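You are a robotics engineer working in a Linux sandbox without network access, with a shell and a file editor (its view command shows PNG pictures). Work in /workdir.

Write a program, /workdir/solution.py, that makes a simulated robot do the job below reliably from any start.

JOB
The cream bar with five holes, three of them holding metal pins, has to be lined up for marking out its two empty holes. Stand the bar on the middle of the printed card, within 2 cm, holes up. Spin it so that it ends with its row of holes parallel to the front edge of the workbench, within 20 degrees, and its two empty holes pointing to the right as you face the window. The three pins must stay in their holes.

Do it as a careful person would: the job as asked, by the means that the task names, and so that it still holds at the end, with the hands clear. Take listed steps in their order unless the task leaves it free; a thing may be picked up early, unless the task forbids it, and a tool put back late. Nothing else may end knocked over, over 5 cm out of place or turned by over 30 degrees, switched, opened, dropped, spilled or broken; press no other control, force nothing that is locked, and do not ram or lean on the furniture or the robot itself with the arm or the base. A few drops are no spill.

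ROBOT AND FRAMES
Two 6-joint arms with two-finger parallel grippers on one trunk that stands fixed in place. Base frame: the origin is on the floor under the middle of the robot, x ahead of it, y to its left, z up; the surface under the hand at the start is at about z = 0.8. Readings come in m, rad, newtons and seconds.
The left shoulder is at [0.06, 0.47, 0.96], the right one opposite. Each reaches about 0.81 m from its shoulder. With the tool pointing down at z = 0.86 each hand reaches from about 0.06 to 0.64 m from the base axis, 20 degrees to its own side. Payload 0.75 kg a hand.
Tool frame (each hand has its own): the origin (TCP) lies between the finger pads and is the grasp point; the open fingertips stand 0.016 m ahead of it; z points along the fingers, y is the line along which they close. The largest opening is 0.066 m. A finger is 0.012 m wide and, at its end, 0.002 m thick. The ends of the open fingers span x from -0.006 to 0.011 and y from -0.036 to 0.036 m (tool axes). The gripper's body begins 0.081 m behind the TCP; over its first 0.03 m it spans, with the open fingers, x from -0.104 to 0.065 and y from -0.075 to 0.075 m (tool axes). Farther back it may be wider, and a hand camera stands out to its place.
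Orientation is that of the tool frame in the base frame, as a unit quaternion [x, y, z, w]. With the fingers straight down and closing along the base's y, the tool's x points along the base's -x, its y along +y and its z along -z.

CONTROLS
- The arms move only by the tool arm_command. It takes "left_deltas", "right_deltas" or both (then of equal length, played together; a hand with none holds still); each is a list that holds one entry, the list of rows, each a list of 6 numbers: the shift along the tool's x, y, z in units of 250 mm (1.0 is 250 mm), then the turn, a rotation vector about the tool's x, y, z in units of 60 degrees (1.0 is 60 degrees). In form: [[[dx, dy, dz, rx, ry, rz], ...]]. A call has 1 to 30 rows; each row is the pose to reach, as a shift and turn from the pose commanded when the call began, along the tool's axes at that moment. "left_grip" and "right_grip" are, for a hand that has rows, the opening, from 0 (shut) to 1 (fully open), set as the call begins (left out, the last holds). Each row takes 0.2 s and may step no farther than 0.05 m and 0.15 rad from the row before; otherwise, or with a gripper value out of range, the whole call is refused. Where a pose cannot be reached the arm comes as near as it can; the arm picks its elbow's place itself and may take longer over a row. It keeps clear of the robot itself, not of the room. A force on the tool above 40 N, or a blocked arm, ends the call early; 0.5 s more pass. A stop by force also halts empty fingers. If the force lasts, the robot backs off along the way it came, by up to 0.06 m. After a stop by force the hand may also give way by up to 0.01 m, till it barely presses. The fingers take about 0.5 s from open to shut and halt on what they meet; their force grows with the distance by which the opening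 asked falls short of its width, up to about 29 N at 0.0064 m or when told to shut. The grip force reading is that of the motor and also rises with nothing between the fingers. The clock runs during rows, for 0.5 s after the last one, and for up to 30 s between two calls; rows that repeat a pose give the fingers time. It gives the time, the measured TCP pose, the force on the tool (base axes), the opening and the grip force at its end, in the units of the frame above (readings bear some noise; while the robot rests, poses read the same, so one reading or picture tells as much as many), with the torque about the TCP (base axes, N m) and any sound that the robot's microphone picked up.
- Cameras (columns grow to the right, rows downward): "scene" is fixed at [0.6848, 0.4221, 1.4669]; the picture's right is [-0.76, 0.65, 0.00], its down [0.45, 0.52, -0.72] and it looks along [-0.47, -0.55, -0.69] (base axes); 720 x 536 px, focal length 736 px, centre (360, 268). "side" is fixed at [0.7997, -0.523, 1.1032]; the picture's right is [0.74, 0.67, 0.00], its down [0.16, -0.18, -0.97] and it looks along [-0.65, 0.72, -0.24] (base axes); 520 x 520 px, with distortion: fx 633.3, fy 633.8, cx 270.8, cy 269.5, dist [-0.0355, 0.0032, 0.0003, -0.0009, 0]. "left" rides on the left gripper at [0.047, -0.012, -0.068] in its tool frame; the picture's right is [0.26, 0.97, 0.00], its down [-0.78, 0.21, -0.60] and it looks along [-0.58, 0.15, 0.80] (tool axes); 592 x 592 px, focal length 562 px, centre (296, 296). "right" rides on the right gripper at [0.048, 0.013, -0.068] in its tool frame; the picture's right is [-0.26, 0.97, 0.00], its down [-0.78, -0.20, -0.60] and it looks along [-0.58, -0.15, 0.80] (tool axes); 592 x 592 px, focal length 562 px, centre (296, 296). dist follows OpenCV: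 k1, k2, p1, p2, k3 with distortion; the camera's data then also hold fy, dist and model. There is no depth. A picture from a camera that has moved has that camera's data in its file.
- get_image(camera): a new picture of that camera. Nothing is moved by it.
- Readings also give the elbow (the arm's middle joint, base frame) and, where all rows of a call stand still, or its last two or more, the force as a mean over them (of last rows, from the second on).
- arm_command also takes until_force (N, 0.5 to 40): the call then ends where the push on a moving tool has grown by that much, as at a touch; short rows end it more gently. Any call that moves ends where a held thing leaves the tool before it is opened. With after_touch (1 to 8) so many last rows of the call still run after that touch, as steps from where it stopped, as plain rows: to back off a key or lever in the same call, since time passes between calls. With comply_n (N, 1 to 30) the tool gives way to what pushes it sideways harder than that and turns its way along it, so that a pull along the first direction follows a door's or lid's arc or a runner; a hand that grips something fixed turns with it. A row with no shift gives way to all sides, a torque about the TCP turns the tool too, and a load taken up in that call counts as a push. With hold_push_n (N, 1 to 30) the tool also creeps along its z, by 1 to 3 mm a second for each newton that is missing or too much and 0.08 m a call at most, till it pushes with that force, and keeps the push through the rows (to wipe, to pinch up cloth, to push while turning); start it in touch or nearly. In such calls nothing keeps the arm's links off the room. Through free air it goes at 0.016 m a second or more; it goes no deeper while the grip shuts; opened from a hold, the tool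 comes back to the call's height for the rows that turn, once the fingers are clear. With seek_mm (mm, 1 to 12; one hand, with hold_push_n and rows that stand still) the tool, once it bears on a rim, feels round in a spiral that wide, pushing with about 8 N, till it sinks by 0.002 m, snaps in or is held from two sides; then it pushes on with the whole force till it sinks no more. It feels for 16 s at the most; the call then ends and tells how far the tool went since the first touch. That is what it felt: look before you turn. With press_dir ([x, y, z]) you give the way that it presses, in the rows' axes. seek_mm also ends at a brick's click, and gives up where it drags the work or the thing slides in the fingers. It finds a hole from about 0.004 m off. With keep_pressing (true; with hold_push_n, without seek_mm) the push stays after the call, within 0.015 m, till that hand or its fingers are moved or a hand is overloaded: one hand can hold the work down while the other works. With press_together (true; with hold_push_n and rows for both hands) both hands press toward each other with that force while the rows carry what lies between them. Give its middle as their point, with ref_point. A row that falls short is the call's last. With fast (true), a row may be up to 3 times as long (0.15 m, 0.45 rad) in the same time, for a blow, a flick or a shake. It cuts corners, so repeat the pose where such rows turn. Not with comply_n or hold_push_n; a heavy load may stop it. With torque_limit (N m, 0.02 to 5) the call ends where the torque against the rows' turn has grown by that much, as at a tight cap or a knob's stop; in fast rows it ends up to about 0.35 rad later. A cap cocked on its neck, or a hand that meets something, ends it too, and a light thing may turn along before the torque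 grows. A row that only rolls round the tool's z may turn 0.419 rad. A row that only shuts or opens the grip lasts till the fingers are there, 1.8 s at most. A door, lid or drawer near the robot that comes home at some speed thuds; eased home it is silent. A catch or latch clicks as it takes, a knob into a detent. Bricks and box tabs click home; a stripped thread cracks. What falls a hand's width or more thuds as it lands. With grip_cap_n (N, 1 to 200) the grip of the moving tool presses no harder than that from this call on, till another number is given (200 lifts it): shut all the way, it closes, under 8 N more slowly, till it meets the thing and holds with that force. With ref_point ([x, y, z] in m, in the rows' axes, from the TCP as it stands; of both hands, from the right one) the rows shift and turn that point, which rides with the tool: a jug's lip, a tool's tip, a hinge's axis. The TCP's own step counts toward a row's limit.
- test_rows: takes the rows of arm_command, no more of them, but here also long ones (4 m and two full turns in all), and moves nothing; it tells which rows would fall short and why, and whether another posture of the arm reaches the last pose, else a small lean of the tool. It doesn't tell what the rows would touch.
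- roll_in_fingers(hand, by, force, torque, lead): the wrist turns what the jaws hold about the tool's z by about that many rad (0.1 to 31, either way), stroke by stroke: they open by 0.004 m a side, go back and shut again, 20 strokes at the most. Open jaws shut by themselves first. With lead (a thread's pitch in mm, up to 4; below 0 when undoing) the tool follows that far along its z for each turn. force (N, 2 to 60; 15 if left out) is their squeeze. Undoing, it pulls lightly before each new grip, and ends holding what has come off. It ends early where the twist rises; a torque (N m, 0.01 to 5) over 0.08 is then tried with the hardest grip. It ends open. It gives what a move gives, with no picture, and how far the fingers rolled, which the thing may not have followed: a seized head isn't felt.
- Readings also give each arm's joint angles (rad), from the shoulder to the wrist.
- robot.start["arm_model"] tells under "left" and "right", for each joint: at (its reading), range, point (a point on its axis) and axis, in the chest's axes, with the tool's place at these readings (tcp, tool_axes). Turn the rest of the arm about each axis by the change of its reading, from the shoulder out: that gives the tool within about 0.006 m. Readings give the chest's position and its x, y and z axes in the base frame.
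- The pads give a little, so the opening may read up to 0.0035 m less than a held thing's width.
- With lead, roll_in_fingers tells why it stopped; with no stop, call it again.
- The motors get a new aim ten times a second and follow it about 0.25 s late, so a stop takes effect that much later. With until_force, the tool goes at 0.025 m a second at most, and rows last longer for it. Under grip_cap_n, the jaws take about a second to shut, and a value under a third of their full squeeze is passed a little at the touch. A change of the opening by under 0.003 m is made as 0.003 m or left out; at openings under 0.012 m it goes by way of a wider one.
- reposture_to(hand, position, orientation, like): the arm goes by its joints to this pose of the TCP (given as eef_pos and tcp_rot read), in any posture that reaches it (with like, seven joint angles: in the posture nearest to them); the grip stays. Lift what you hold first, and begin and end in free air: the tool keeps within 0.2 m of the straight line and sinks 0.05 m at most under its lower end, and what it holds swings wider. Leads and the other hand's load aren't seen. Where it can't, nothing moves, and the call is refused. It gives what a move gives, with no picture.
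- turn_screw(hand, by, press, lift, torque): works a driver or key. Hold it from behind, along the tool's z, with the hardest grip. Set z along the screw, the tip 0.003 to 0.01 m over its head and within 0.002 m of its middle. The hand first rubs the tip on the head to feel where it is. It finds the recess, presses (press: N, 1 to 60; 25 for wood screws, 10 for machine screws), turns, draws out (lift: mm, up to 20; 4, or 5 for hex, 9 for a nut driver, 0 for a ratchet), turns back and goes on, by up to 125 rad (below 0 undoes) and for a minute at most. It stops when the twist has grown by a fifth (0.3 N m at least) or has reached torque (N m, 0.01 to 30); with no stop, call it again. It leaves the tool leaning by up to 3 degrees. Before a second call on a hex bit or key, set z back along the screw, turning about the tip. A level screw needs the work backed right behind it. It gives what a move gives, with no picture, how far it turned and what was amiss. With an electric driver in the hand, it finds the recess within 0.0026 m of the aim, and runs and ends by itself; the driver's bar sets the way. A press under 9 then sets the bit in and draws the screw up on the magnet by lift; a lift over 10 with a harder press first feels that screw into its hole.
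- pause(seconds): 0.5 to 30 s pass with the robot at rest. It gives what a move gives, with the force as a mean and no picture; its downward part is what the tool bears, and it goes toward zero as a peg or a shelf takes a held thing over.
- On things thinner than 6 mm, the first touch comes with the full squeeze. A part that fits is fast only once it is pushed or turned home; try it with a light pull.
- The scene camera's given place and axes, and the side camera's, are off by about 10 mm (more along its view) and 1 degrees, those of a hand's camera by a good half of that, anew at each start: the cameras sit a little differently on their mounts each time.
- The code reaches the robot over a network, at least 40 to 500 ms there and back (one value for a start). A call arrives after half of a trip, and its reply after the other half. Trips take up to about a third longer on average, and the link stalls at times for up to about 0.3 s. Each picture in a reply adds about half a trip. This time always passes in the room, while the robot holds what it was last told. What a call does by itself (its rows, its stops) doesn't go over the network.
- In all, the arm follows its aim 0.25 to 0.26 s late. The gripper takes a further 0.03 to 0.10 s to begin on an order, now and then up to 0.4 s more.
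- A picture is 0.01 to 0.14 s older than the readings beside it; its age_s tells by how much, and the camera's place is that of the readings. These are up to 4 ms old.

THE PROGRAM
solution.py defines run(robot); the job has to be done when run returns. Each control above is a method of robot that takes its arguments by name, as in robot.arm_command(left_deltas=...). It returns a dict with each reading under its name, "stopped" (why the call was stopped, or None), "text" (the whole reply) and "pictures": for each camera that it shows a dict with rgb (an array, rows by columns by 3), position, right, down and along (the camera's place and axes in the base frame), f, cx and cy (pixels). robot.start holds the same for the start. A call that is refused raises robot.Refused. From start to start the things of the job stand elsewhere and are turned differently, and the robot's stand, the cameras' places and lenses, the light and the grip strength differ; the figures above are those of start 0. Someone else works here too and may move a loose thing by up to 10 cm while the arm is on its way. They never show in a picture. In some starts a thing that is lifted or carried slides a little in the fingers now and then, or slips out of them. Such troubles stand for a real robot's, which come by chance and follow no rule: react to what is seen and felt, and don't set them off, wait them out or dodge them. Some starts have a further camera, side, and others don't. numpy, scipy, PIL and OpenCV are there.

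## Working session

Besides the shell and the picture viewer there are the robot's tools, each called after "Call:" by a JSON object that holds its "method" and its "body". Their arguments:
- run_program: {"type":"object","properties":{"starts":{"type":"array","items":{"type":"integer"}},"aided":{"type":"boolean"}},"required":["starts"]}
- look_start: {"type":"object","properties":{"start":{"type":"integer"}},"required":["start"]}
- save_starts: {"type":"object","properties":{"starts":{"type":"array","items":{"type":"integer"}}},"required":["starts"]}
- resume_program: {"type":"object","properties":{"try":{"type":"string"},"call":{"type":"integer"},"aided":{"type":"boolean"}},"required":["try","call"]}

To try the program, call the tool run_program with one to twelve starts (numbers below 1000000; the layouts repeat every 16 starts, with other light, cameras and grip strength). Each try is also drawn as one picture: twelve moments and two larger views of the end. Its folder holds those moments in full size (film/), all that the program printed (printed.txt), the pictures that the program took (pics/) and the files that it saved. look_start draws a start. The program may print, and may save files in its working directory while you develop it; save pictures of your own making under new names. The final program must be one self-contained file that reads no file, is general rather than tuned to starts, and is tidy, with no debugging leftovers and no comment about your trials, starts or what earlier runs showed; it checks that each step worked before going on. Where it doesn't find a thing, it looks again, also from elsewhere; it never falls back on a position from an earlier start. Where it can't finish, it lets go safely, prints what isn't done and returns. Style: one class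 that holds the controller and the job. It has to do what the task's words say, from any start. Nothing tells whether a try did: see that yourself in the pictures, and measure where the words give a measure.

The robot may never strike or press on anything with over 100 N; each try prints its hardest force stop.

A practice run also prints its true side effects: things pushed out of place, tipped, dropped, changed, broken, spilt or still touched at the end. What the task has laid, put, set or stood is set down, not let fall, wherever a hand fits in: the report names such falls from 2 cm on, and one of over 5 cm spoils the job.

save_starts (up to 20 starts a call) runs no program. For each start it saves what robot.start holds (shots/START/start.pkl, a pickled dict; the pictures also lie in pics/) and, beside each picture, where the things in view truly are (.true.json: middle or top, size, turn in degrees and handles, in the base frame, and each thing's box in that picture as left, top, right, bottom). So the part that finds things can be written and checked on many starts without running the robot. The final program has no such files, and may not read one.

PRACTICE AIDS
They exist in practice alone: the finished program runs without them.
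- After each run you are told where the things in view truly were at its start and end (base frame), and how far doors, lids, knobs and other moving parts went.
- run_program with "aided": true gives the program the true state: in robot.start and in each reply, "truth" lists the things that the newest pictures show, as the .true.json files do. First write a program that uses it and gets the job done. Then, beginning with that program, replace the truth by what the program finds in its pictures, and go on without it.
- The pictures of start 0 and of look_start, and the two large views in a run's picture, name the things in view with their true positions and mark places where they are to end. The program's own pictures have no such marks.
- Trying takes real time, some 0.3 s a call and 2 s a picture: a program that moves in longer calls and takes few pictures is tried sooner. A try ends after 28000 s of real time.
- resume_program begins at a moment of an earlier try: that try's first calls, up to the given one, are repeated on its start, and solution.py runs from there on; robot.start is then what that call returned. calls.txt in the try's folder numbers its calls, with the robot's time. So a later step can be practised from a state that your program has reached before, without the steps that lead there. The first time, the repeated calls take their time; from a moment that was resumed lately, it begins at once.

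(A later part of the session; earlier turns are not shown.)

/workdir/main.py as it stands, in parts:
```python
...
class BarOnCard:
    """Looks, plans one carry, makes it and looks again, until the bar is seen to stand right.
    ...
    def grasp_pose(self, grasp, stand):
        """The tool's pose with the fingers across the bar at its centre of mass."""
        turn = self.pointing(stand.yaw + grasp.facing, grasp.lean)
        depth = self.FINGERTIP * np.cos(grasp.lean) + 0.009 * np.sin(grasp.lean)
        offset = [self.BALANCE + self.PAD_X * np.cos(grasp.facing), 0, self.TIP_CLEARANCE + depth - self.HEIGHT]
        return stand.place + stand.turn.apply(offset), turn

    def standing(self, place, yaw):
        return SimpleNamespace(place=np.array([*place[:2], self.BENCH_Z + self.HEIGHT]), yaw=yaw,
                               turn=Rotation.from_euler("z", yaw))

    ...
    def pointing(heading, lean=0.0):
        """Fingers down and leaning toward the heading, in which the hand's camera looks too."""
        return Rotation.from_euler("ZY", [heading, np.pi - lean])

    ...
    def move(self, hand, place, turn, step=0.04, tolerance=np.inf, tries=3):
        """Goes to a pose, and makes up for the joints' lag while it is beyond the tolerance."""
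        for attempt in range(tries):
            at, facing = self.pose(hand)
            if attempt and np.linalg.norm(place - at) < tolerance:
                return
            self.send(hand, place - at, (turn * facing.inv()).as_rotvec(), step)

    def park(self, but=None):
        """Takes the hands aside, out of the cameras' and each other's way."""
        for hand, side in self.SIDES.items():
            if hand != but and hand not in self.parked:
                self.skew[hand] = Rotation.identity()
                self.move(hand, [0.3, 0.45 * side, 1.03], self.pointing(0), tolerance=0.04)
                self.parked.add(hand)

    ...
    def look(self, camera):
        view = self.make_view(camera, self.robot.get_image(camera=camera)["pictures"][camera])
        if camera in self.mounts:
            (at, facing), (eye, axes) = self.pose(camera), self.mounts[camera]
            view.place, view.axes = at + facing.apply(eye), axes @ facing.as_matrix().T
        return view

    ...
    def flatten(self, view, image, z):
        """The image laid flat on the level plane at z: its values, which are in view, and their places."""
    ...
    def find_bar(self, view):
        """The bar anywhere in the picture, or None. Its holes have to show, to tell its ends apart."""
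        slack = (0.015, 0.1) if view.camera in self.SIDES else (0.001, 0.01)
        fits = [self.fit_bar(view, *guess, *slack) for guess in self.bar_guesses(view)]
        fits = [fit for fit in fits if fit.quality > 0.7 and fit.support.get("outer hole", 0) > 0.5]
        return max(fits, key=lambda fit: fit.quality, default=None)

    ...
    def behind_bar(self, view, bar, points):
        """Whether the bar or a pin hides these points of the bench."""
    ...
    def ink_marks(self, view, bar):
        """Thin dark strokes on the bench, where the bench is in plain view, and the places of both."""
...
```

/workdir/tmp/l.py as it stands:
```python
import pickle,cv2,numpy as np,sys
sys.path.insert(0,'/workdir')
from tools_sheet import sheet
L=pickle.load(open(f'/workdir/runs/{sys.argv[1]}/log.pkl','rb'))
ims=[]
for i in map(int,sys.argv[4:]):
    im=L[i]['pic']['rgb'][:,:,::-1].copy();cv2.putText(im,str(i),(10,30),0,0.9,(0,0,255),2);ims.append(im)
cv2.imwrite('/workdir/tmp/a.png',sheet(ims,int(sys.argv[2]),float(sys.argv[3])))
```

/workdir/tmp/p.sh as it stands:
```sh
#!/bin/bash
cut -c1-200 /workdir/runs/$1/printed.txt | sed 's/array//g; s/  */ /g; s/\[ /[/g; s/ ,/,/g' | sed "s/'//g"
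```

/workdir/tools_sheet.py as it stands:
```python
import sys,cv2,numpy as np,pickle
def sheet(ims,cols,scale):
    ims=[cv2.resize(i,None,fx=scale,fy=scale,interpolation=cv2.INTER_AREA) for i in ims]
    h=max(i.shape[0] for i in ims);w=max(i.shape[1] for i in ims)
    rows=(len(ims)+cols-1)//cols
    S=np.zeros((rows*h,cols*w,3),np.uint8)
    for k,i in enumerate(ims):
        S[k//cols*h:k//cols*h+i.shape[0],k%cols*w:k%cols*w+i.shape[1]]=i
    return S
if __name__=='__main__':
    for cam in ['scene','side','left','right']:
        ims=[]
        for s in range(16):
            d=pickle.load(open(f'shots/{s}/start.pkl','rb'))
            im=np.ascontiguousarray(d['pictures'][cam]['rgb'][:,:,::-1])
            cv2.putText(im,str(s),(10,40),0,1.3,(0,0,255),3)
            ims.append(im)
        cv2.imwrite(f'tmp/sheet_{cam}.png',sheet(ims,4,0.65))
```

View /workdir/tmp/a.png

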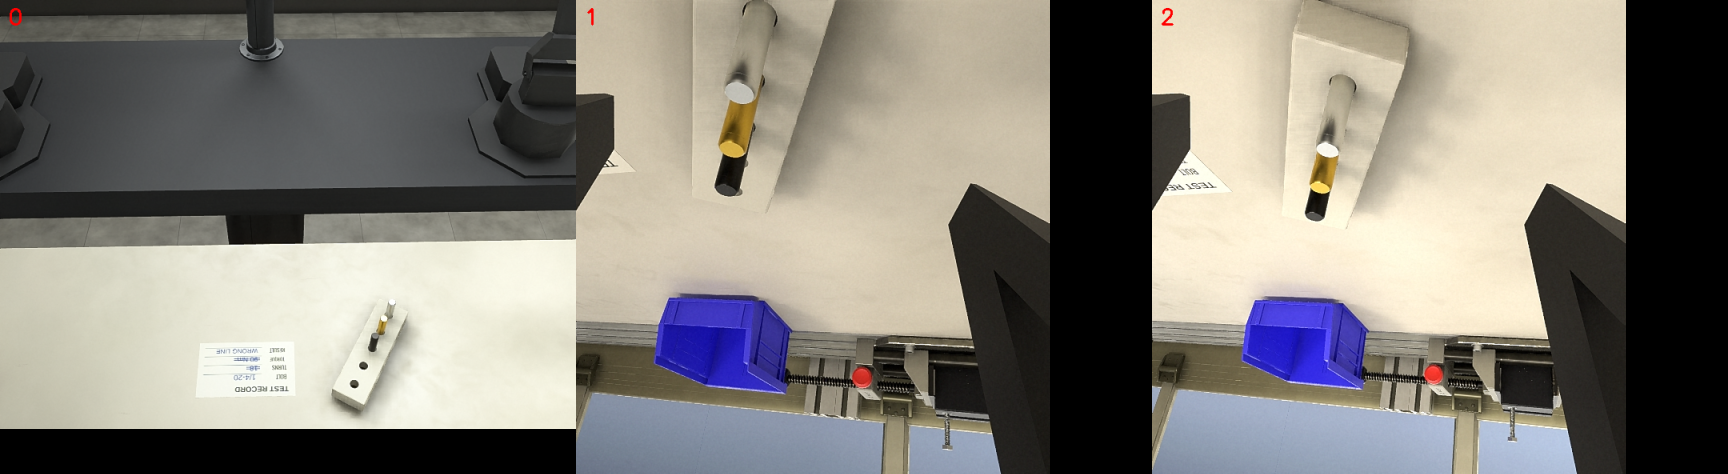

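```bash
cd /workdir; cat > tmp/ed.py <<'E'
class Ed:
    def __init__(s,f='main.py'): s.f=f; s.s=open(f).read()
    def rep(s,a,b):
        assert s.s.count(a)==1,(s.s.count(a),a)
        s.s=s.s.replace(a,b)
    def between(s,a,b,new):
        i=s.s.index(a);j=s.s.index(b,i); s.s=s.s[:i]+new+s.s[j:]
    def save(s):
        open(s.f,'w').write(s.s)
        open('solution.py','w').write(open('main.py').read()+open('debug.py').read())
E
python - <<'E'
import sys;sys.path.insert(0,'tmp')
from ed import Ed
e=Ed()
e.rep('''        self.parked = set()
''','''        self.parked = set()
        self.grasps = [SimpleNamespace(hand=hand, facing=facing, lean=np.radians(lean), failures=0)
                       for hand, facing, lean in product(self.SIDES, (0, np.pi), (0, 8, 14, 20, 26, 32))]
''')
e.rep('''        grasps = [SimpleNamespace(hand=hand, facing=facing, lean=np.radians(lean))
                  for hand, facing, lean in product(self.SIDES, (0, np.pi), (0, 8, 14, 20, 26, 32))]
''','')
e.rep('for grasp in grasps])','for grasp in self.grasps])')
e.rep('(direct.min(), grasps[direct','(direct.min(), self.grasps[direct')
e.rep('(cost, grasps[(first','(cost, self.grasps[(first')
e.rep('return (grasp.lean / 0.35) ** 2 + (max(stretch - 0.55, 0) / 0.025) ** 2 + 0.1 * roll ** 2',
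      'return ((grasp.lean / 0.33) ** 4 + (max(stretch - 0.55, 0) / 0.025) ** 2 + 0.1 * roll ** 2\n                + 0.5 * grasp.failures ** 2)')
e.rep('''            print(f"Trying again, because {trouble}.")
''','''            print(f"Trying again, because {trouble}.")
            grasp.failures += hold is None
''')
e.between('''        self.park(but=hand)
        place, turn = self.grasp_pose(grasp, self.standing(''','''            bar = self.find_bar(view)
            if bar:
                break''','''        for distance in (0.21, 0.27):
            view = self.look_down_on(surveyed, grasp, distance)
''')
e.rep('''    @staticmethod
    def make_view(''','''    def look_down_on(self, bar, grasp, distance):
        """A picture from the grasp's hand, held nearly upright with its camera aimed at the bar."""
        self.park(but=grasp.hand)
        eye, axes = self.mounts[grasp.hand]
        turn = self.pointing(bar.yaw + grasp.facing, grasp.lean / 3)
        self.move(grasp.hand, bar.place - turn.apply(eye + distance * axes[2]), turn, tolerance=0.012)
        return self.look(grasp.hand)

    @staticmethod
    def make_view(''')
e.save()
E
python -m pyflakes main.py 2>/dev/null; python -c "import main"; sed -n '/def pick/,/for height/p' main.py
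```

```text
    def pick(self, grasp, surveyed):
        """Steers the open fingers round the bar by the hand's camera and shuts them."""
        hand = grasp.hand
        for distance in (0.21, 0.27):
            view = self.look_down_on(surveyed, grasp, distance)
            bar = self.find_bar(view)
            if bar:
                break
        else:
            raise Setback("the hand's camera did not find the bar")
        turned = abs(self.wrap(bar.yaw - surveyed.yaw))
        bar = self.level(view, bar, surveyed.yaw)
        if turned > 0.25 or np.linalg.norm((bar.place - surveyed.place)[:2]) > 0.045:
            raise Setback("the bar is not where it was seen")

        for height, step, allowed in ((0.034, 0.02, [0.006, 0.003, 0.008]), (0, 0.01, [0.008, 0.005, 0.0025])):
```

Call:
{"method": "run_program", "body": {"starts": [3,5], "aided": true}}

```text
start 3: the program ran to its end; ended at 185 s after 129 calls; force stops 0; side effects: none; picture: runs/012_start3/film.png
truly, at the start (base frame, m): pin rack middle [0.45, 0.15, 0.811], turned -30.0 degrees; test card middle [0.465, -0.015, 0.8], turned -90.0 degrees; dowel pin middle [0.402, 0.178, 0.831], turned -30.0 degrees; dowel pin middle [0.426, 0.164, 0.831], turned -30.0 degrees; dowel pin middle [0.45, 0.15, 0.831], turned -30.0 degrees
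truly, at the end (base frame, m): pin rack middle [0.466, -0.012, 0.811], turned -90.0 degrees; test card middle [0.465, -0.015, 0.8], turned -90.0 degrees; silver housing bushing middle [0.57, -0.68, 0.829], slid to 0.0 (shut 0.0, open 0.012); dowel pin middle [0.467, 0.044, 0.831], turned -90.0 degrees; bearing housing middle [0.57, -0.68, 0.812], turned -90.0 degrees; dowel pin middle [0.467, 0.016, 0.831], turned -90.0 degrees; dowel pin middle [0.466, -0.012, 0.831], turned -90.0 degrees
truly, parts that move: vise release button slides from 0 (shut) to 6 (open) mm: -0 at the start, -0 to -0 on the way, -0 at the end; silver housing bushing slides from 0 (shut) to 12 (open) mm: 0 at the start, 0 to 0 on the way, 0 at the end
  789.4] yaw 270 score 0.49 q 0.90 vis 0.09 known False
  154.2 park r d[ 163.  -325.7  -66.2] -> [ 296.1 -445.2 1034.3] gap 65.7 Fz 3.9 bar [0.466, -0.012, 0.811] y-90.0 t0 card [0.465, -0.015] -90.0  
  156.7 lookouts l d[-159.6 -325.5   72.8] -> [ 137.5  125.6 1096.9] gap 65.8 Fz -10.4 bar [0.466, -0.012, 0.811] y-90.0 t0 card [0.465, -0.015] -90.0  
  look 39 left bar [0.466, -0.012, 0.811] y-90.0 t0 card [0.465, -0.015] -90.0
    find None
    card REJECTED [410. -54. 800.] yaw 102 score 0.82 q 0.56 vis 0.07 known False
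  162.1 park l d[162.5 324.4 -66.9] -> [ 299.3  446.9 1033.7] gap 65.8 Fz 3.6 bar [0.466, -0.012, 0.811] y-90.0 t0 card [0.465, -0.015] -90.0  
  164.5 lookouts r d[ 63.5 346.9  17.1] -> [ 361.  -102.8 1043. ] gap 65.7 Fz -9.6 bar [0.466, -0.012, 0.811] y-90.0 t0 card [0.465, -0.015] -90.0  
  look 40 right bar [0.466, -0.012, 0.811] y-90.0 t0 card [0.465, -0.015] -90.0
    find None
    card REJECTED [466.  26. 800.] yaw 90 score 1.03 q 0.58 vis 0.37 known False
  169.4 park r d[ -61.  -347.2  -13. ] -> [ 303.7 -444.8 1029.9] gap 65.7 Fz 3.8 bar [0.466, -0.012, 0.811] y-90.0 t0 card [0.465, -0.015] -90.0  
  171.8 lookouts l d[  59.8 -348.    17.5] -> [ 358.8   99.7 1046.1] gap 65.8 Fz -10.0 bar [0.466, -0.012, 0.811] y-90.0 t0 card [0.465, -0.015] -90.0  
  look 41 left bar [0.466, -0.012, 0.811] y-90.0 t0 card [0.465, -0.015] -90.0
    find None
    card REJECTED [402. -46. 800.] yaw 267 score 1.82 q 0.64 vis 0.27 known False
  176.9 park l d[-58.8 350.3 -16.1] -> [ 300.6  444.6 1027. ] gap 65.8 Fz 4.8 bar [0.466, -0.012, 0.811] y-90.0 t0 card [0.465, -0.015] -90.0  
  178.7 lookouts r d[-81.9 187.1  50.8] -> [ 217.1 -262.1 1078.7] gap 65.7 Fz -9.2 bar [0.466, -0.012, 0.811] y-90.0 t0 card [0.465, -0.015] -90.0  
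  look 42 right bar [0.466, -0.012, 0.811] y-90.0 t0 card [0.465, -0.015] -90.0
    find None
    card REJECTED [ 706. -500.  800.] yaw 345 score 2.19 q 0.82 vis 0.08 known False
  183.3 park r d[  82.9 -187.9  -48.7] -> [ 299.5 -445.5 1035.9] gap 65.7 Fz 5.3 bar [0.466, -0.012, 0.811] y-90.0 t0 card [0.465, -0.015] -90.0  
  185.0 lookouts l d[ -79.  -186.2   53.5] -> [ 220.2  264.1 1082.4] gap 65.8 Fz -10.1 bar [0.466, -0.012, 0.811] y-90.0 t0 card [0.465, -0.015] -90.0  
  look 43 left bar [0.466, -0.012, 0.811] y-90.0 t0 card [0.465, -0.015] -90.0
    find None
    card REJECTED [690.  34. 800.] yaw 111 score 0.00 q 0.11 vis 0.00 known False
Not done: the bar is not lined up on the card, because the card was not found.

start 5: the program ran to its end; ended at 135 s after 117 calls; force stops 0; side effects: none; picture: runs/012_start5/film.png
truly, at the start (base frame, m): pin rack middle [0.45, 0.1, 0.811], turned -30.0 degrees; test card middle [0.325, -0.171, 0.8], turned 12.0 degrees; dowel pin middle [0.402, 0.128, 0.831], turned -30.0 degrees; dowel pin middle [0.426, 0.114, 0.831], turned -30.0 degrees; dowel pin middle [0.45, 0.1, 0.831], turned -30.0 degrees
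truly, at the end (base frame, m): pin rack middle [0.326, -0.165, 0.811], turned -91.0 degrees; test card middle [0.326, -0.171, 0.8], turned 12.0 degrees; dowel pin middle [0.327, -0.165, 0.831], turned -91.0 degrees; dowel pin middle [0.327, -0.137, 0.831], turned -94.0 degrees; dowel pin middle [0.327, -0.109, 0.831], turned -96.0 degrees
1, 0.825] y-90.0 t3 card [0.326, -0.171] 12.0  
  121.3 lift r d[-0. -0. -8.] -> [ 335.1 -168.3  833.9] gap 43.7 Fz -5.1 bar [0.332, -0.178, 0.825] y-90.0 t2 card [0.326, -0.171] 12.0  
  look 29 right bar [0.332, -0.178, 0.825] y-90.0 t2 card [0.326, -0.171] 12.0
    follow (array([ 335.1, -181.4,  835.9]), array([ -1.2,  -1.6, -88.4]), 0.98, {'bla': 1.0, 'bra': 1.0, 'inn': 1.0, 'rim': 0.91})
       innovation [ 0.4 -0.3  0. ] [ 0.2 -0.1  0.1]
  122.3 carry r d[-11.    7.7   1.1] -> [ 326.3 -159.8  830.3] gap 43.7 Fz -6.8 bar [0.323, -0.17, 0.822] y-91.0 t0 card [0.326, -0.171] 12.0  
  look 30 right bar [0.323, -0.17, 0.822] y-91.0 t0 card [0.326, -0.171] 12.0
    follow (array([ 326.1, -173. ,  831.9]), array([  0. ,  -0.3, -89.2]), 0.95, {'bla': 1.0, 'bra': 1.0, 'inn': 1.0, 'rim': 0.78})
       innovation [ 0.  -0.4 -0. ] [ 0.1 -0.1  0.1]
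  123.6 set_down r d[ -0.  -0. -20.] -> [ 329.2 -155.3  826.6] gap 43.7 Fz 3.6 bar [0.327, -0.165, 0.817] y-91.0 t2 card [0.326, -0.171] 12.0  
  124.5 set_down r d[-0. -0. -7.] -> [ 329.3 -154.9  821.3] gap 43.9 Fz 6.5 bar [0.327, -0.165, 0.812] y-91.0 t2 card [0.326, -0.171] 12.0  
  125.5 set_down r d[-0. -0. -7.] -> [ 329.8 -154.5  820.4] gap 43.7 Fz 18.7 bar [0.327, -0.164, 0.812] y-91.0 t1 card [0.326, -0.171] 12.0  
  126.5 set_down r d[-0. -0. -7.] -> [ 331.4 -152.5  819.9] gap 43.9 Fz 24.7 bar [0.329, -0.162, 0.812] y-91.0 t1 card [0.326, -0.171] 12.0  
  127.4 set_down r d[ 0.  0. 18.] -> [ 328.9 -155.5  819.7] gap 43.7 Fz -0.4 bar [0.327, -0.165, 0.812] y-91.0 t0 card [0.326, -0.171] 12.0  
  128.8 let_go r d[0 0 0] -> [ 328.9 -155.5  819.7] gap 65.7 Fz -0.9 bar [0.326, -0.165, 0.811] y-91.0 t0 card [0.326, -0.171] 12.0  
  130.8 let_go r d[ 0.   0.  90.3] -> [ 326.2 -159.6  896.9] gap 65.7 Fz -8.9 bar [0.326, -0.165, 0.811] y-91.0 t0 card [0.326, -0.171] 12.0  
  131.9 let_go r d[ 0.   0.  93.1] -> [ 326.1 -160.   990.3] gap 65.7 Fz -8.9 bar [0.326, -0.165, 0.811] y-91.0 t0 card [0.326, -0.171] 12.0  
  135.3 park r d[ -26.1 -290.    39.7] -> [ 302.1 -448.1 1032.7] gap 65.7 Fz 3.4 bar [0.326, -0.165, 0.811] y-91.0 t0 card [0.326, -0.171] 12.0  
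  look 31 scene bar [0.326, -0.165, 0.811] y-91.0 t0 card [0.326, -0.171] 12.0
    find (array([ 320.1, -182.7,  822.4]), array([ -0.1,  -0.5, -89.2]), 0.88, {'bla': 1.0, 'bra': 0.96, 'inn': 1.0, 'out': 0.62, 'rim': 0.8})
    card OK [ 318.  -190.   800.4] yaw 12 score 10.65 q 0.90 vis 0.26 known True
Done: the bar stands 8 mm from the card's middle, 0 degrees off.
```

```bash
cd /workdir; cat > tmp/q.sh <<'E'
#!/bin/bash
# short digest: plans, setbacks, card looks
/workdir/tmp/p.sh $1 | grep -E "PLAN|Trying|Done|Not done|card (OK|REJ)|find |look .*(scene|side)|mount|Error" | cut -c1-150
E
chmod +x tmp/q.sh; tmp/q.sh 012_start3; echo; tmp/q.sh 012_start5
```

```text
 look 0 scene bar [0.45, 0.15, 0.811] y-30.0 t0 card [0.465, -0.015] -90.0
 find (([471.7, 157.6, 821.6]), ([0.1, -0.3, -30.3]), 0.94, {bla: 0.92, bra: 0.86, inn: 1.0, out: 1.0, rim: 0.9})
 card OK [486. -8. 799.6] yaw 270 score 8.46 q 0.89 vis 1.00 known False
PLAN left 0 26 [486. -8. 822.] -90
 mount [43. -7.5 -59.5]
 find (([449.4, 154.8, 817.3]), ([0.1, 0.9, -31.1]), 1.0, {bla: 1.0, bra: 1.0, out: 1.0, rim: 1.0})
Trying again, because the hands camera lost the bar.
 look 4 scene bar [0.45, 0.15, 0.811] y-30.0 t0 card [0.465, -0.015] -90.0
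 find (([471.7, 157.6, 821.6]), ([0.1, -0.2, -30.3]), 0.93, {bla: 0.92, bra: 0.86, inn: 1.0, out: 1.0, rim: 0.88})
 card OK [486. -8. 799.6] yaw 270 score 10.56 q 0.89 vis 1.00 known True
PLAN left 0 26 [486. -8. 822.] -90
 find (([449.3, 154.4, 817.2]), ([0., 0.9, -31.1]), 1.0, {bla: 1.0, bra: 1.0, out: 1.0, rim: 1.0})
Trying again, because the hands camera lost the bar.
 look 8 scene bar [0.45, 0.15, 0.811] y-30.0 t0 card [0.465, -0.015] -90.0
 find (([471.7, 157.6, 821.6]), ([0.1, -0.2, -30.3]), 0.94, {bla: 0.92, bra: 0.86, inn: 1.0, out: 1.0, rim: 0.9})
 card OK [486. -8. 799.6] yaw 270 score 10.58 q 0.89 vis 1.00 known True
PLAN left 0 0 [400. 40. 822.] -90
 find (([448.3, 154.2, 818.5]), ([-0.2, 0.6, -31.2]), 1.0, {bla: 1.0, bra: 1.0, inn: 1.0, out: 1.0, rim: 1.0})
 look 17 scene bar [0.379, 0.026, 0.811] y-90.0 t0 card [0.465, -0.015] -90.0
 find (([401.3, 35.2, 821.5]), ([0.1, 0.1, -90.3]), 0.96, {bla: 1.0, bra: 1.0, inn: 1.0, out: 1.0, rim: 0.81})
 card OK [486. -8. 799.5] yaw 270 score 10.88 q 0.90 vis 1.00 known True
PLAN right 3.1 26 [486. -8. 822.] -90
 mount [48.5 14.6 -70.6]
 find (([379.7, 25.5, 819. ]), ([-0.4, -0.5, -91.1]), 0.99, {bla: 1.0, bra: 1.0, inn: 1.0, out: 1.0, rim: 0.96})
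Trying again, because the fingers did not line up with the bar.
 look 26 scene bar [0.379, 0.026, 0.811] y-90.0 t0 card [0.465, -0.015] -90.0
 find (([401.3, 35.2, 821.5]), ([0.1, 0.1, -90.3]), 0.96, {bla: 1.0, bra: 1.0, inn: 1.0, out: 1.0, rim: 0.81})
 card OK [486. -8. 799.5] yaw 270 score 10.89 q 0.90 vis 1.00 known True
PLAN right 3.1 26 [486. -8. 822.] -90
 find (([379.8, 25.3, 819.3]), ([-0.3, -0.6, -91.2]), 1.0, {bla: 1.0, bra: 1.0, inn: 1.0, out: 1.0, rim: 0.98})
 look 34 scene bar [0.466, -0.012, 0.811] y-90.0 t0 card [0.465, -0.015] -90.0
 find (([486.5, -3.3, 821.5]), ([0., 0.1, -90.8]), 0.97, {bla: 1.0, bra: 1.0, inn: 1.0, out: 1.0, rim: 0.84})
 card REJECTED [494. 6. 799.5] yaw 87 score 0.06 q 0.58 vis 0.04 known False
 look 35 side bar [0.466, -0.012, 0.811] y-90.0 t0 card [0.465, -0.015] -90.0
 find (([465.4, -17.4, 821.6]), ([0.1, 0.1, -90.6]), 0.97, {bla: 1.0, bra: 0.92, inn: 1.0, out: 1.0, rim: 0.91})
 card REJECTED [468. -10. 799.6] yaw 84 score 0.02 q 0.61 vis 0.01 known False
 find (([465.5, -13.1, 814.6]), ([-0.2, -0.6, -91.6]), 0.97, {bla: 1.0, bra: 1.0, inn: 1.0, out: 1.0, rim: 0.85})
 card REJECTED [466. -12. 794.3] yaw 270 score 0.53 q 0.95 vis 0.09 known False
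 find (([463., -8.5, 814.3]), ([-0.7, 0.8, -92.1]), 1.0, {bla: 1.0, bra: 1.0, inn: 1.0, out: 1.0, rim: 1.0})
 card REJECTED [468. -14. 796.4] yaw 270 score 5.13 q 0.95 vis 0.08 known False
 find (([465.5, -13.9, 814. ]), ([0., 1.3, -90. ]), 0.98, {bla: 1.0, bra: 1.0, inn: 1.0, out: 1.0, rim: 0.93})
 card REJECTED [466. -22. 789.4] yaw 270 score 0.49 q 0.90 vis 0.09 known False
 find None
 card REJECTED [410. -54. 800.] yaw 102 score 0.82 q 0.56 vis 0.07 known False
 find None
 card REJECTED [466. 26. 800.] yaw 90 score 1.03 q 0.58 vis 0.37 known False
 find None
 card REJECTED [402. -46. 800.] yaw 267 score 1.82 q 0.64 vis 0.27 known False
 find None
 card REJECTED [706. -500. 800.] yaw 345 score 2.19 q 0.82 vis 0.08 known False
 find None
 card REJECTED [690. 34. 800.] yaw 111 score 0.00 q 0.11 vis 0.00 known False
Not done: the bar is not lined up on the card, because the card was not found.

 look 0 scene bar [0.45, 0.1, 0.811] y-30.0 t0 card [0.325, -0.171] 12.0
 find (([441.6, 92.4, 822.3]), ([-0., 0.2, -28.5]), 0.93, {bla: 0.88, bra: 0.77, inn: 1.0, out: 1.0, rim: 0.98})
 card OK [320. -188. 800.3] yaw 12 score 32.93 q 0.89 vis 1.00 known False
PLAN left 0 0 [320. -20. 822.] -89
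 mount [36. -8.2 -62.1]
 find (([450.6, 109.4, 816.9]), ([0.6, 1.5, -30.8]), 1.0, {bla: 1.0, bra: 1.0, inn: 1.0, out: 1.0, rim: 1.0})
 look 10 scene bar [0.329, -0.017, 0.811] y-91.0 t0 card [0.325, -0.171] 12.0
 find (([319.1, -30.4, 822.4]), ([-0.1, -0.1, -89.6]), 1.0, {bla: 1.0, bra: 1.0, inn: 1.0, out: 1.0, rim: 0.98})
 card OK [320. -188. 800.4] yaw 12 score 40.69 q 0.89 vis 1.00 known True
PLAN right 3.1 0 [320. -188. 822.] -89
 mount [51.4 18.4 -72.1]
 find (([332.6, -23.2, 816.6]), ([0.4, -1.9, -89.8]), 1.0, {bla: 1.0, bra: 1.0, inn: 1.0, out: 1.0, rim: 0.98})
 look 20 scene bar [0.335, -0.172, 0.811] y-90.0 t0 card [0.325, -0.171] 12.0
 find (([329.2, -190.1, 822.5]), ([-0.1, -0.5, -88.6]), 0.97, {bla: 1.0, bra: 1.0, inn: 1.0, out: 1.0, rim: 0.84})
 card OK [316. -188. 800.5] yaw 15 score 11.84 q 0.87 vis 0.33 known True
PLAN right 3.1 0 [316. -188. 822.] -89
 find (([336.4, -178.5, 816.2]), ([-0.9, -2.1, -88.7]), 1.0, {bla: 1.0, bra: 1.0, inn: 1.0, out: 1.0, rim: 0.98})
Trying again, because the bar slid too far down the fingers.
 look 25 scene bar [0.336, -0.172, 0.811] y-90.0 t0 card [0.325, -0.171] 12.0
 find (([330.6, -189.1, 822.4]), ([-0.1, -0.5, -88.3]), 0.88, {bla: 1.0, bra: 1.0, inn: 1.0, out: 0.62, rim: 0.76})
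 card OK [316. -188. 800.4] yaw 15 score 12.65 q 0.86 vis 0.34 known True
PLAN right 3.1 0 [316. -188. 822.] -89
 find (([337.9, -178.6, 816.7]), ([-0.6, -2.2, -88.6]), 0.99, {bla: 1.0, bra: 1.0, inn: 1.0, out: 1.0, rim: 0.96})
 look 31 scene bar [0.326, -0.165, 0.811] y-91.0 t0 card [0.326, -0.171] 12.0
 find (([320.1, -182.7, 822.4]), ([-0.1, -0.5, -89.2]), 0.88, {bla: 1.0, bra: 0.96, inn: 1.0, out: 0.62, rim: 0.8})
 card OK [318. -190. 800.4] yaw 12 score 10.65 q 0.90 vis 0.26 known True
Done: the bar stands 8 mm from the cards middle, 0 degrees off.
```

```bash
cd /workdir; python tmp/l.py 012_start3 4 0.65 2 3 19 25 34 35 36 37; tmp/p.sh 012_start3 | sed 's/ bar \[.*//' | sed -n '7,24p;/look 18/,/look 26/p' | cut -c1-140
```

```text
 mount [43. -7.5 -59.5]
 9.8 look_down_on l d[77. -266.4 -109.6] -> [376.2 189.8 921.2] gap 66.0 Fz -0.6
 look 1 left
 find (([449.4, 154.8, 817.3]), ([0.1, 0.9, -31.1]), 1.0, {bla: 1.0, bra: 1.0, out: 1.0, rim: 1.0})
 12.1 pick l d[68.9 -31.3 -66.9] -> [446. 150.1 860. ] gap 66.0 Fz 6.1
 12.8 pick l d[-0.9 8.4 -5.7] -> [447.4 157.9 854.3] gap 66.0 Fz 6.3
 look 2 left
 follow (([453.8, 155.8, 817.8]), ([0.3, 0., -30.1]), 0.91, {bla: 0.93, bra: 1.0, rim: 0.8})
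 innovation [1.8 2.1 -0.8] [0.3 0. 0.2]
 14.4 pick l d[0.2 1.3 -34.8] -> [447.5 160. 820.3] gap 66.0 Fz 6.4
 look 3 left
Trying again, because the hands camera lost the bar.
 16.5 let_go l d[0. 0. 89.7] -> [442.7 164.1 884.2] gap 66.0 Fz -9.8
 17.7 let_go l d[0. 0. 105.8] -> [444.1 165. 990.4] gap 66.0 Fz -8.7
 20.0 park l d[-144.1 285. 39.6] -> [302.9 446.2 1035.3] gap 66.0 Fz 4.1
 look 4 scene
 find (([471.7, 157.6, 821.6]), ([0.1, -0.2, -30.3]), 0.93, {bla: 0.92, bra: 0.86, inn: 1.0, out: 1.0, rim: 0.88})
 card OK [486. -8. 799.6] yaw 270 score 10.56 q 0.89 vis 1.00 known True
 look 18 right
 find (([379.7, 25.5, 819. ]), ([-0.4, -0.5, -91.1]), 0.99, {bla: 1.0, bra: 1.0, inn: 1.0, out: 1.0, rim: 0.96})
 76.7 pick r d[-2.5 96.9 -50.4] -> [379.6 37.7 853.7] gap 66.0 Fz 1.4
 look 19 right
 follow (([378.9, 25.6, 820.3]), ([-0.2, -0.1, -90.4]), 0.95, {bla: 1.0, bra: 1.0, rim: 0.86})
 innovation [0.7 -0.2 0.5] [-0.2 -0.1 -0.1]
 78.2 pick r d[-0.5 0.9 -31.7] -> [381.7 45. 829.1] gap 66.0 Fz 5.1
 79.0 pick r d[-2.6 -6.4 -7.1] -> [378.6 39.3 819.7] gap 66.0 Fz 3.5
 look 20 right
 follow (([378.8, 25.6, 820.7]), ([0.1, -0.1, -90.4]), 0.98, {bla: 1.0, bra: 1.0, inn: 1.0, rim: 0.92})
 innovation [-0. -0.2 0.4] [0.1 -0.1 -0.1]
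 80.0 pick r d[0.3 -0.7 2.7] -> [378.4 38.9 819.1] gap 66.0 Fz 1.4
 look 21 right
 follow (([379.1, 25.6, 820.8]), ([0.1, -0.1, -90.3]), 0.97, {bla: 1.0, bra: 1.0, inn: 1.0, rim: 0.87})
 innovation [0. 0.2 0.2] [0.1 -0.1 0. ]
 81.1 pick r d[0.8 -0.3 3.4] -> [377.7 36.7 818.1] gap 66.0 Fz -0.8
 81.9 pick r d[1.5 1.9 4.4] -> [378. 36.9 818.1] gap 66.0 Fz -1.0
 look 22 right
 follow (([379.3, 25.7, 820.5]), ([0.1, -0.1, -90.3]), 0.95, {bla: 1.0, bra: 1.0, inn: 1.0, rim: 0.8})
 innovation [-0.1 0.2 -0.2] [0.1 -0.1 0. ]
 82.8 pick r d[1.4 1.8 4.2] -> [378.5 37.7 818.8] gap 66.0 Fz -1.8
 look 23 right
 follow (([379.2, 25.8, 820.8]), ([-0., 0.1, -90.4]), 0.96, {bla: 1.0, bra: 1.0, inn: 1.0, rim: 0.83})
 innovation [-0.1 -0.1 0.3] [-0. 0.1 -0. ]
 83.8 pick r d[0.8 1.1 3.8] -> [378.3 38.3 819.3] gap 66.0 Fz -3.2
 look 24 right
 follow (([379.1, 25.6, 820.7]), ([0., -0., -90.4]), 0.97, {bla: 1.0, bra: 1.0, inn: 1.0, rim: 0.87})
 innovation [0.2 -0.1 -0. ] [0. -0. -0.1]
 84.7 pick r d[0.9 0.3 3.2] -> [379.1 38.5 819.4] gap 66.0 Fz -4.6
 look 25 right
 follow (([379., 25.4, 820.6]), ([-0.1, -0., -90.1]), 0.97, {bla: 1.0, bra: 1.0, inn: 1.0, rim: 0.88})
 innovation [0.1 -0.1 -0.2] [-0.1 -0. 0.2]
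Trying again, because the fingers did not line up with the bar.
 86.8 let_go r d[0. 0. 90.6] -> [377.8 37.1 903.5] gap 66.0 Fz -8.6
 88.0 let_go r d[0. 0. 86.5] -> [377.3 36.9 990.4] gap 66.0 Fz -8.6
 91.4 park r d[-77.3 -486.9 39.6] -> [305.2 -449.7 1035. ] gap 66.0 Fz 3.5
 look 26 scene
```

View /workdir/tmp/a.png

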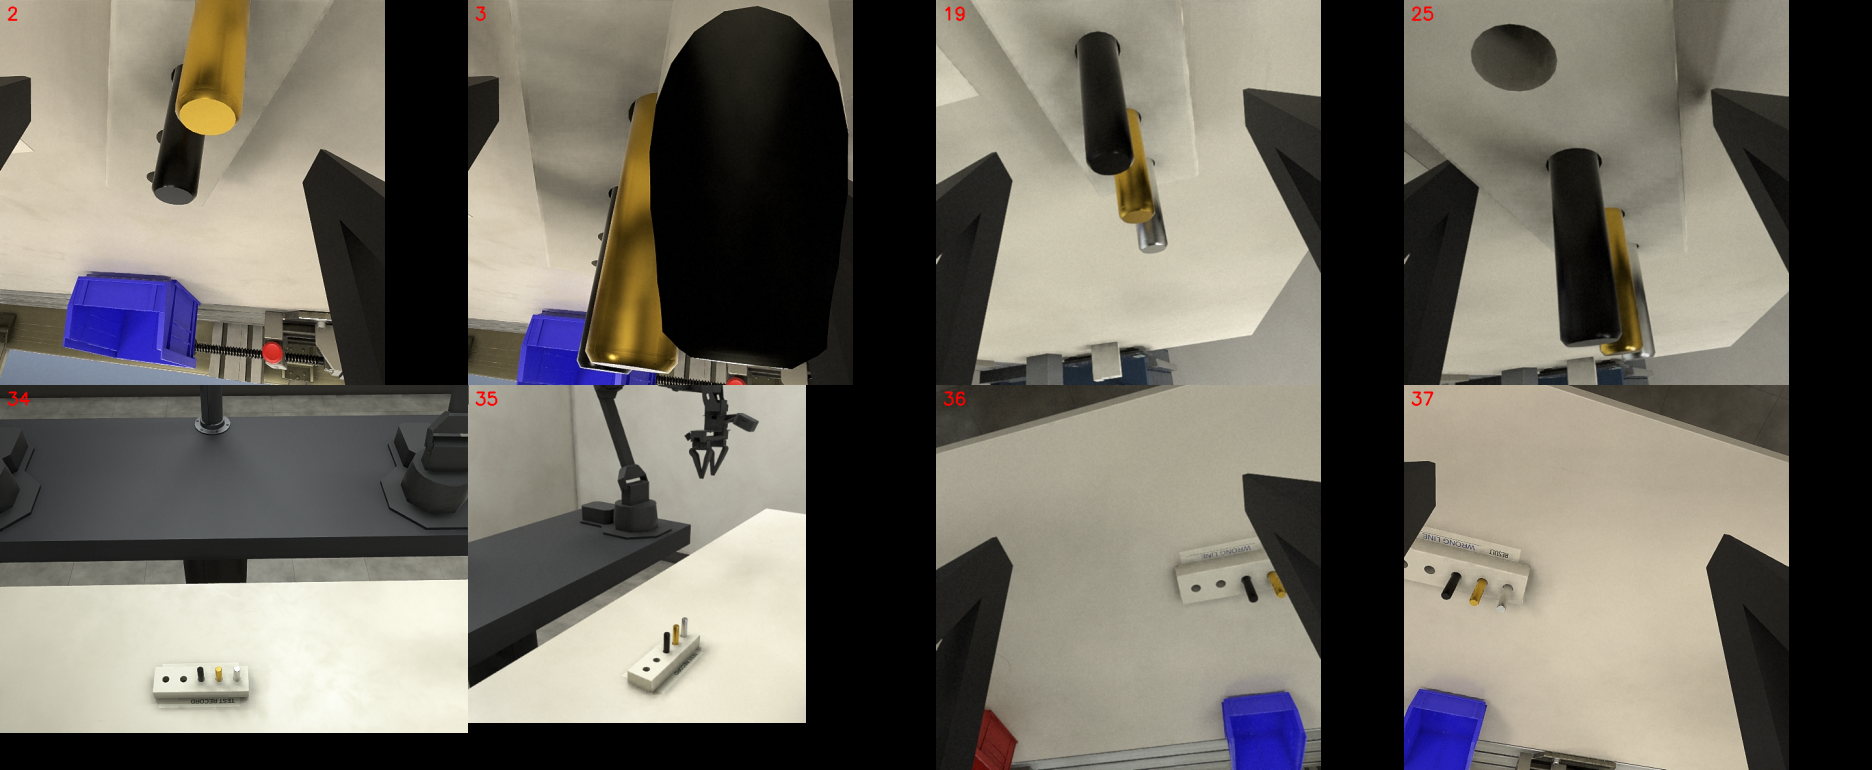

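```bash
cd /workdir; cat > tmp/v2.py <<'E'
import json,pickle,numpy as np,cv2,sys,time
sys.path.insert(0,'.')
from tools_sheet import sheet
from main import *
L=pickle.load(open(f'runs/{sys.argv[1]}/log.pkl','rb'))
V=BarOnCard(SimpleNamespace(start=None));ims=[]
for i in map(int,sys.argv[2:]):
    l=L[i];v=V.make_view(l['camera'],l['pic']);v.place,v.axes=l['place'],l['axes'];b=l['bar']
    m,f,p=V.ink_marks(v,b)
    fl=V.flatten(v,v.light,b.place[2]-.022)[0]
    c=np.unravel_index(np.linalg.norm((p-b.place)[...,:2],axis=-1).argmin(),m.shape);w=np.s_[c[0]-45:c[0]+45,c[1]-55:c[1]+55]
    g=cv2.cvtColor(np.clip(m*600+30,0,255).astype('u1'),cv2.COLOR_GRAY2BGR);g[f==0]=(80,0,0)
    h=cv2.cvtColor(np.clip(np.exp(fl)-10,0,255).astype('u1'),cv2.COLOR_GRAY2BGR)
    h2=h.copy();h2[V.behind_bar(v,b,p),0]=0
    ims+=[cv2.resize(x[w],None,fx=4,fy=4,interpolation=cv2.INTER_NEAREST) for x in (h,h2,g)]
cv2.imwrite('tmp/a.png',sheet(ims,3,1))
E
python tmp/v2.py 012_start3 34 35 36
```

```text
(no output)
```

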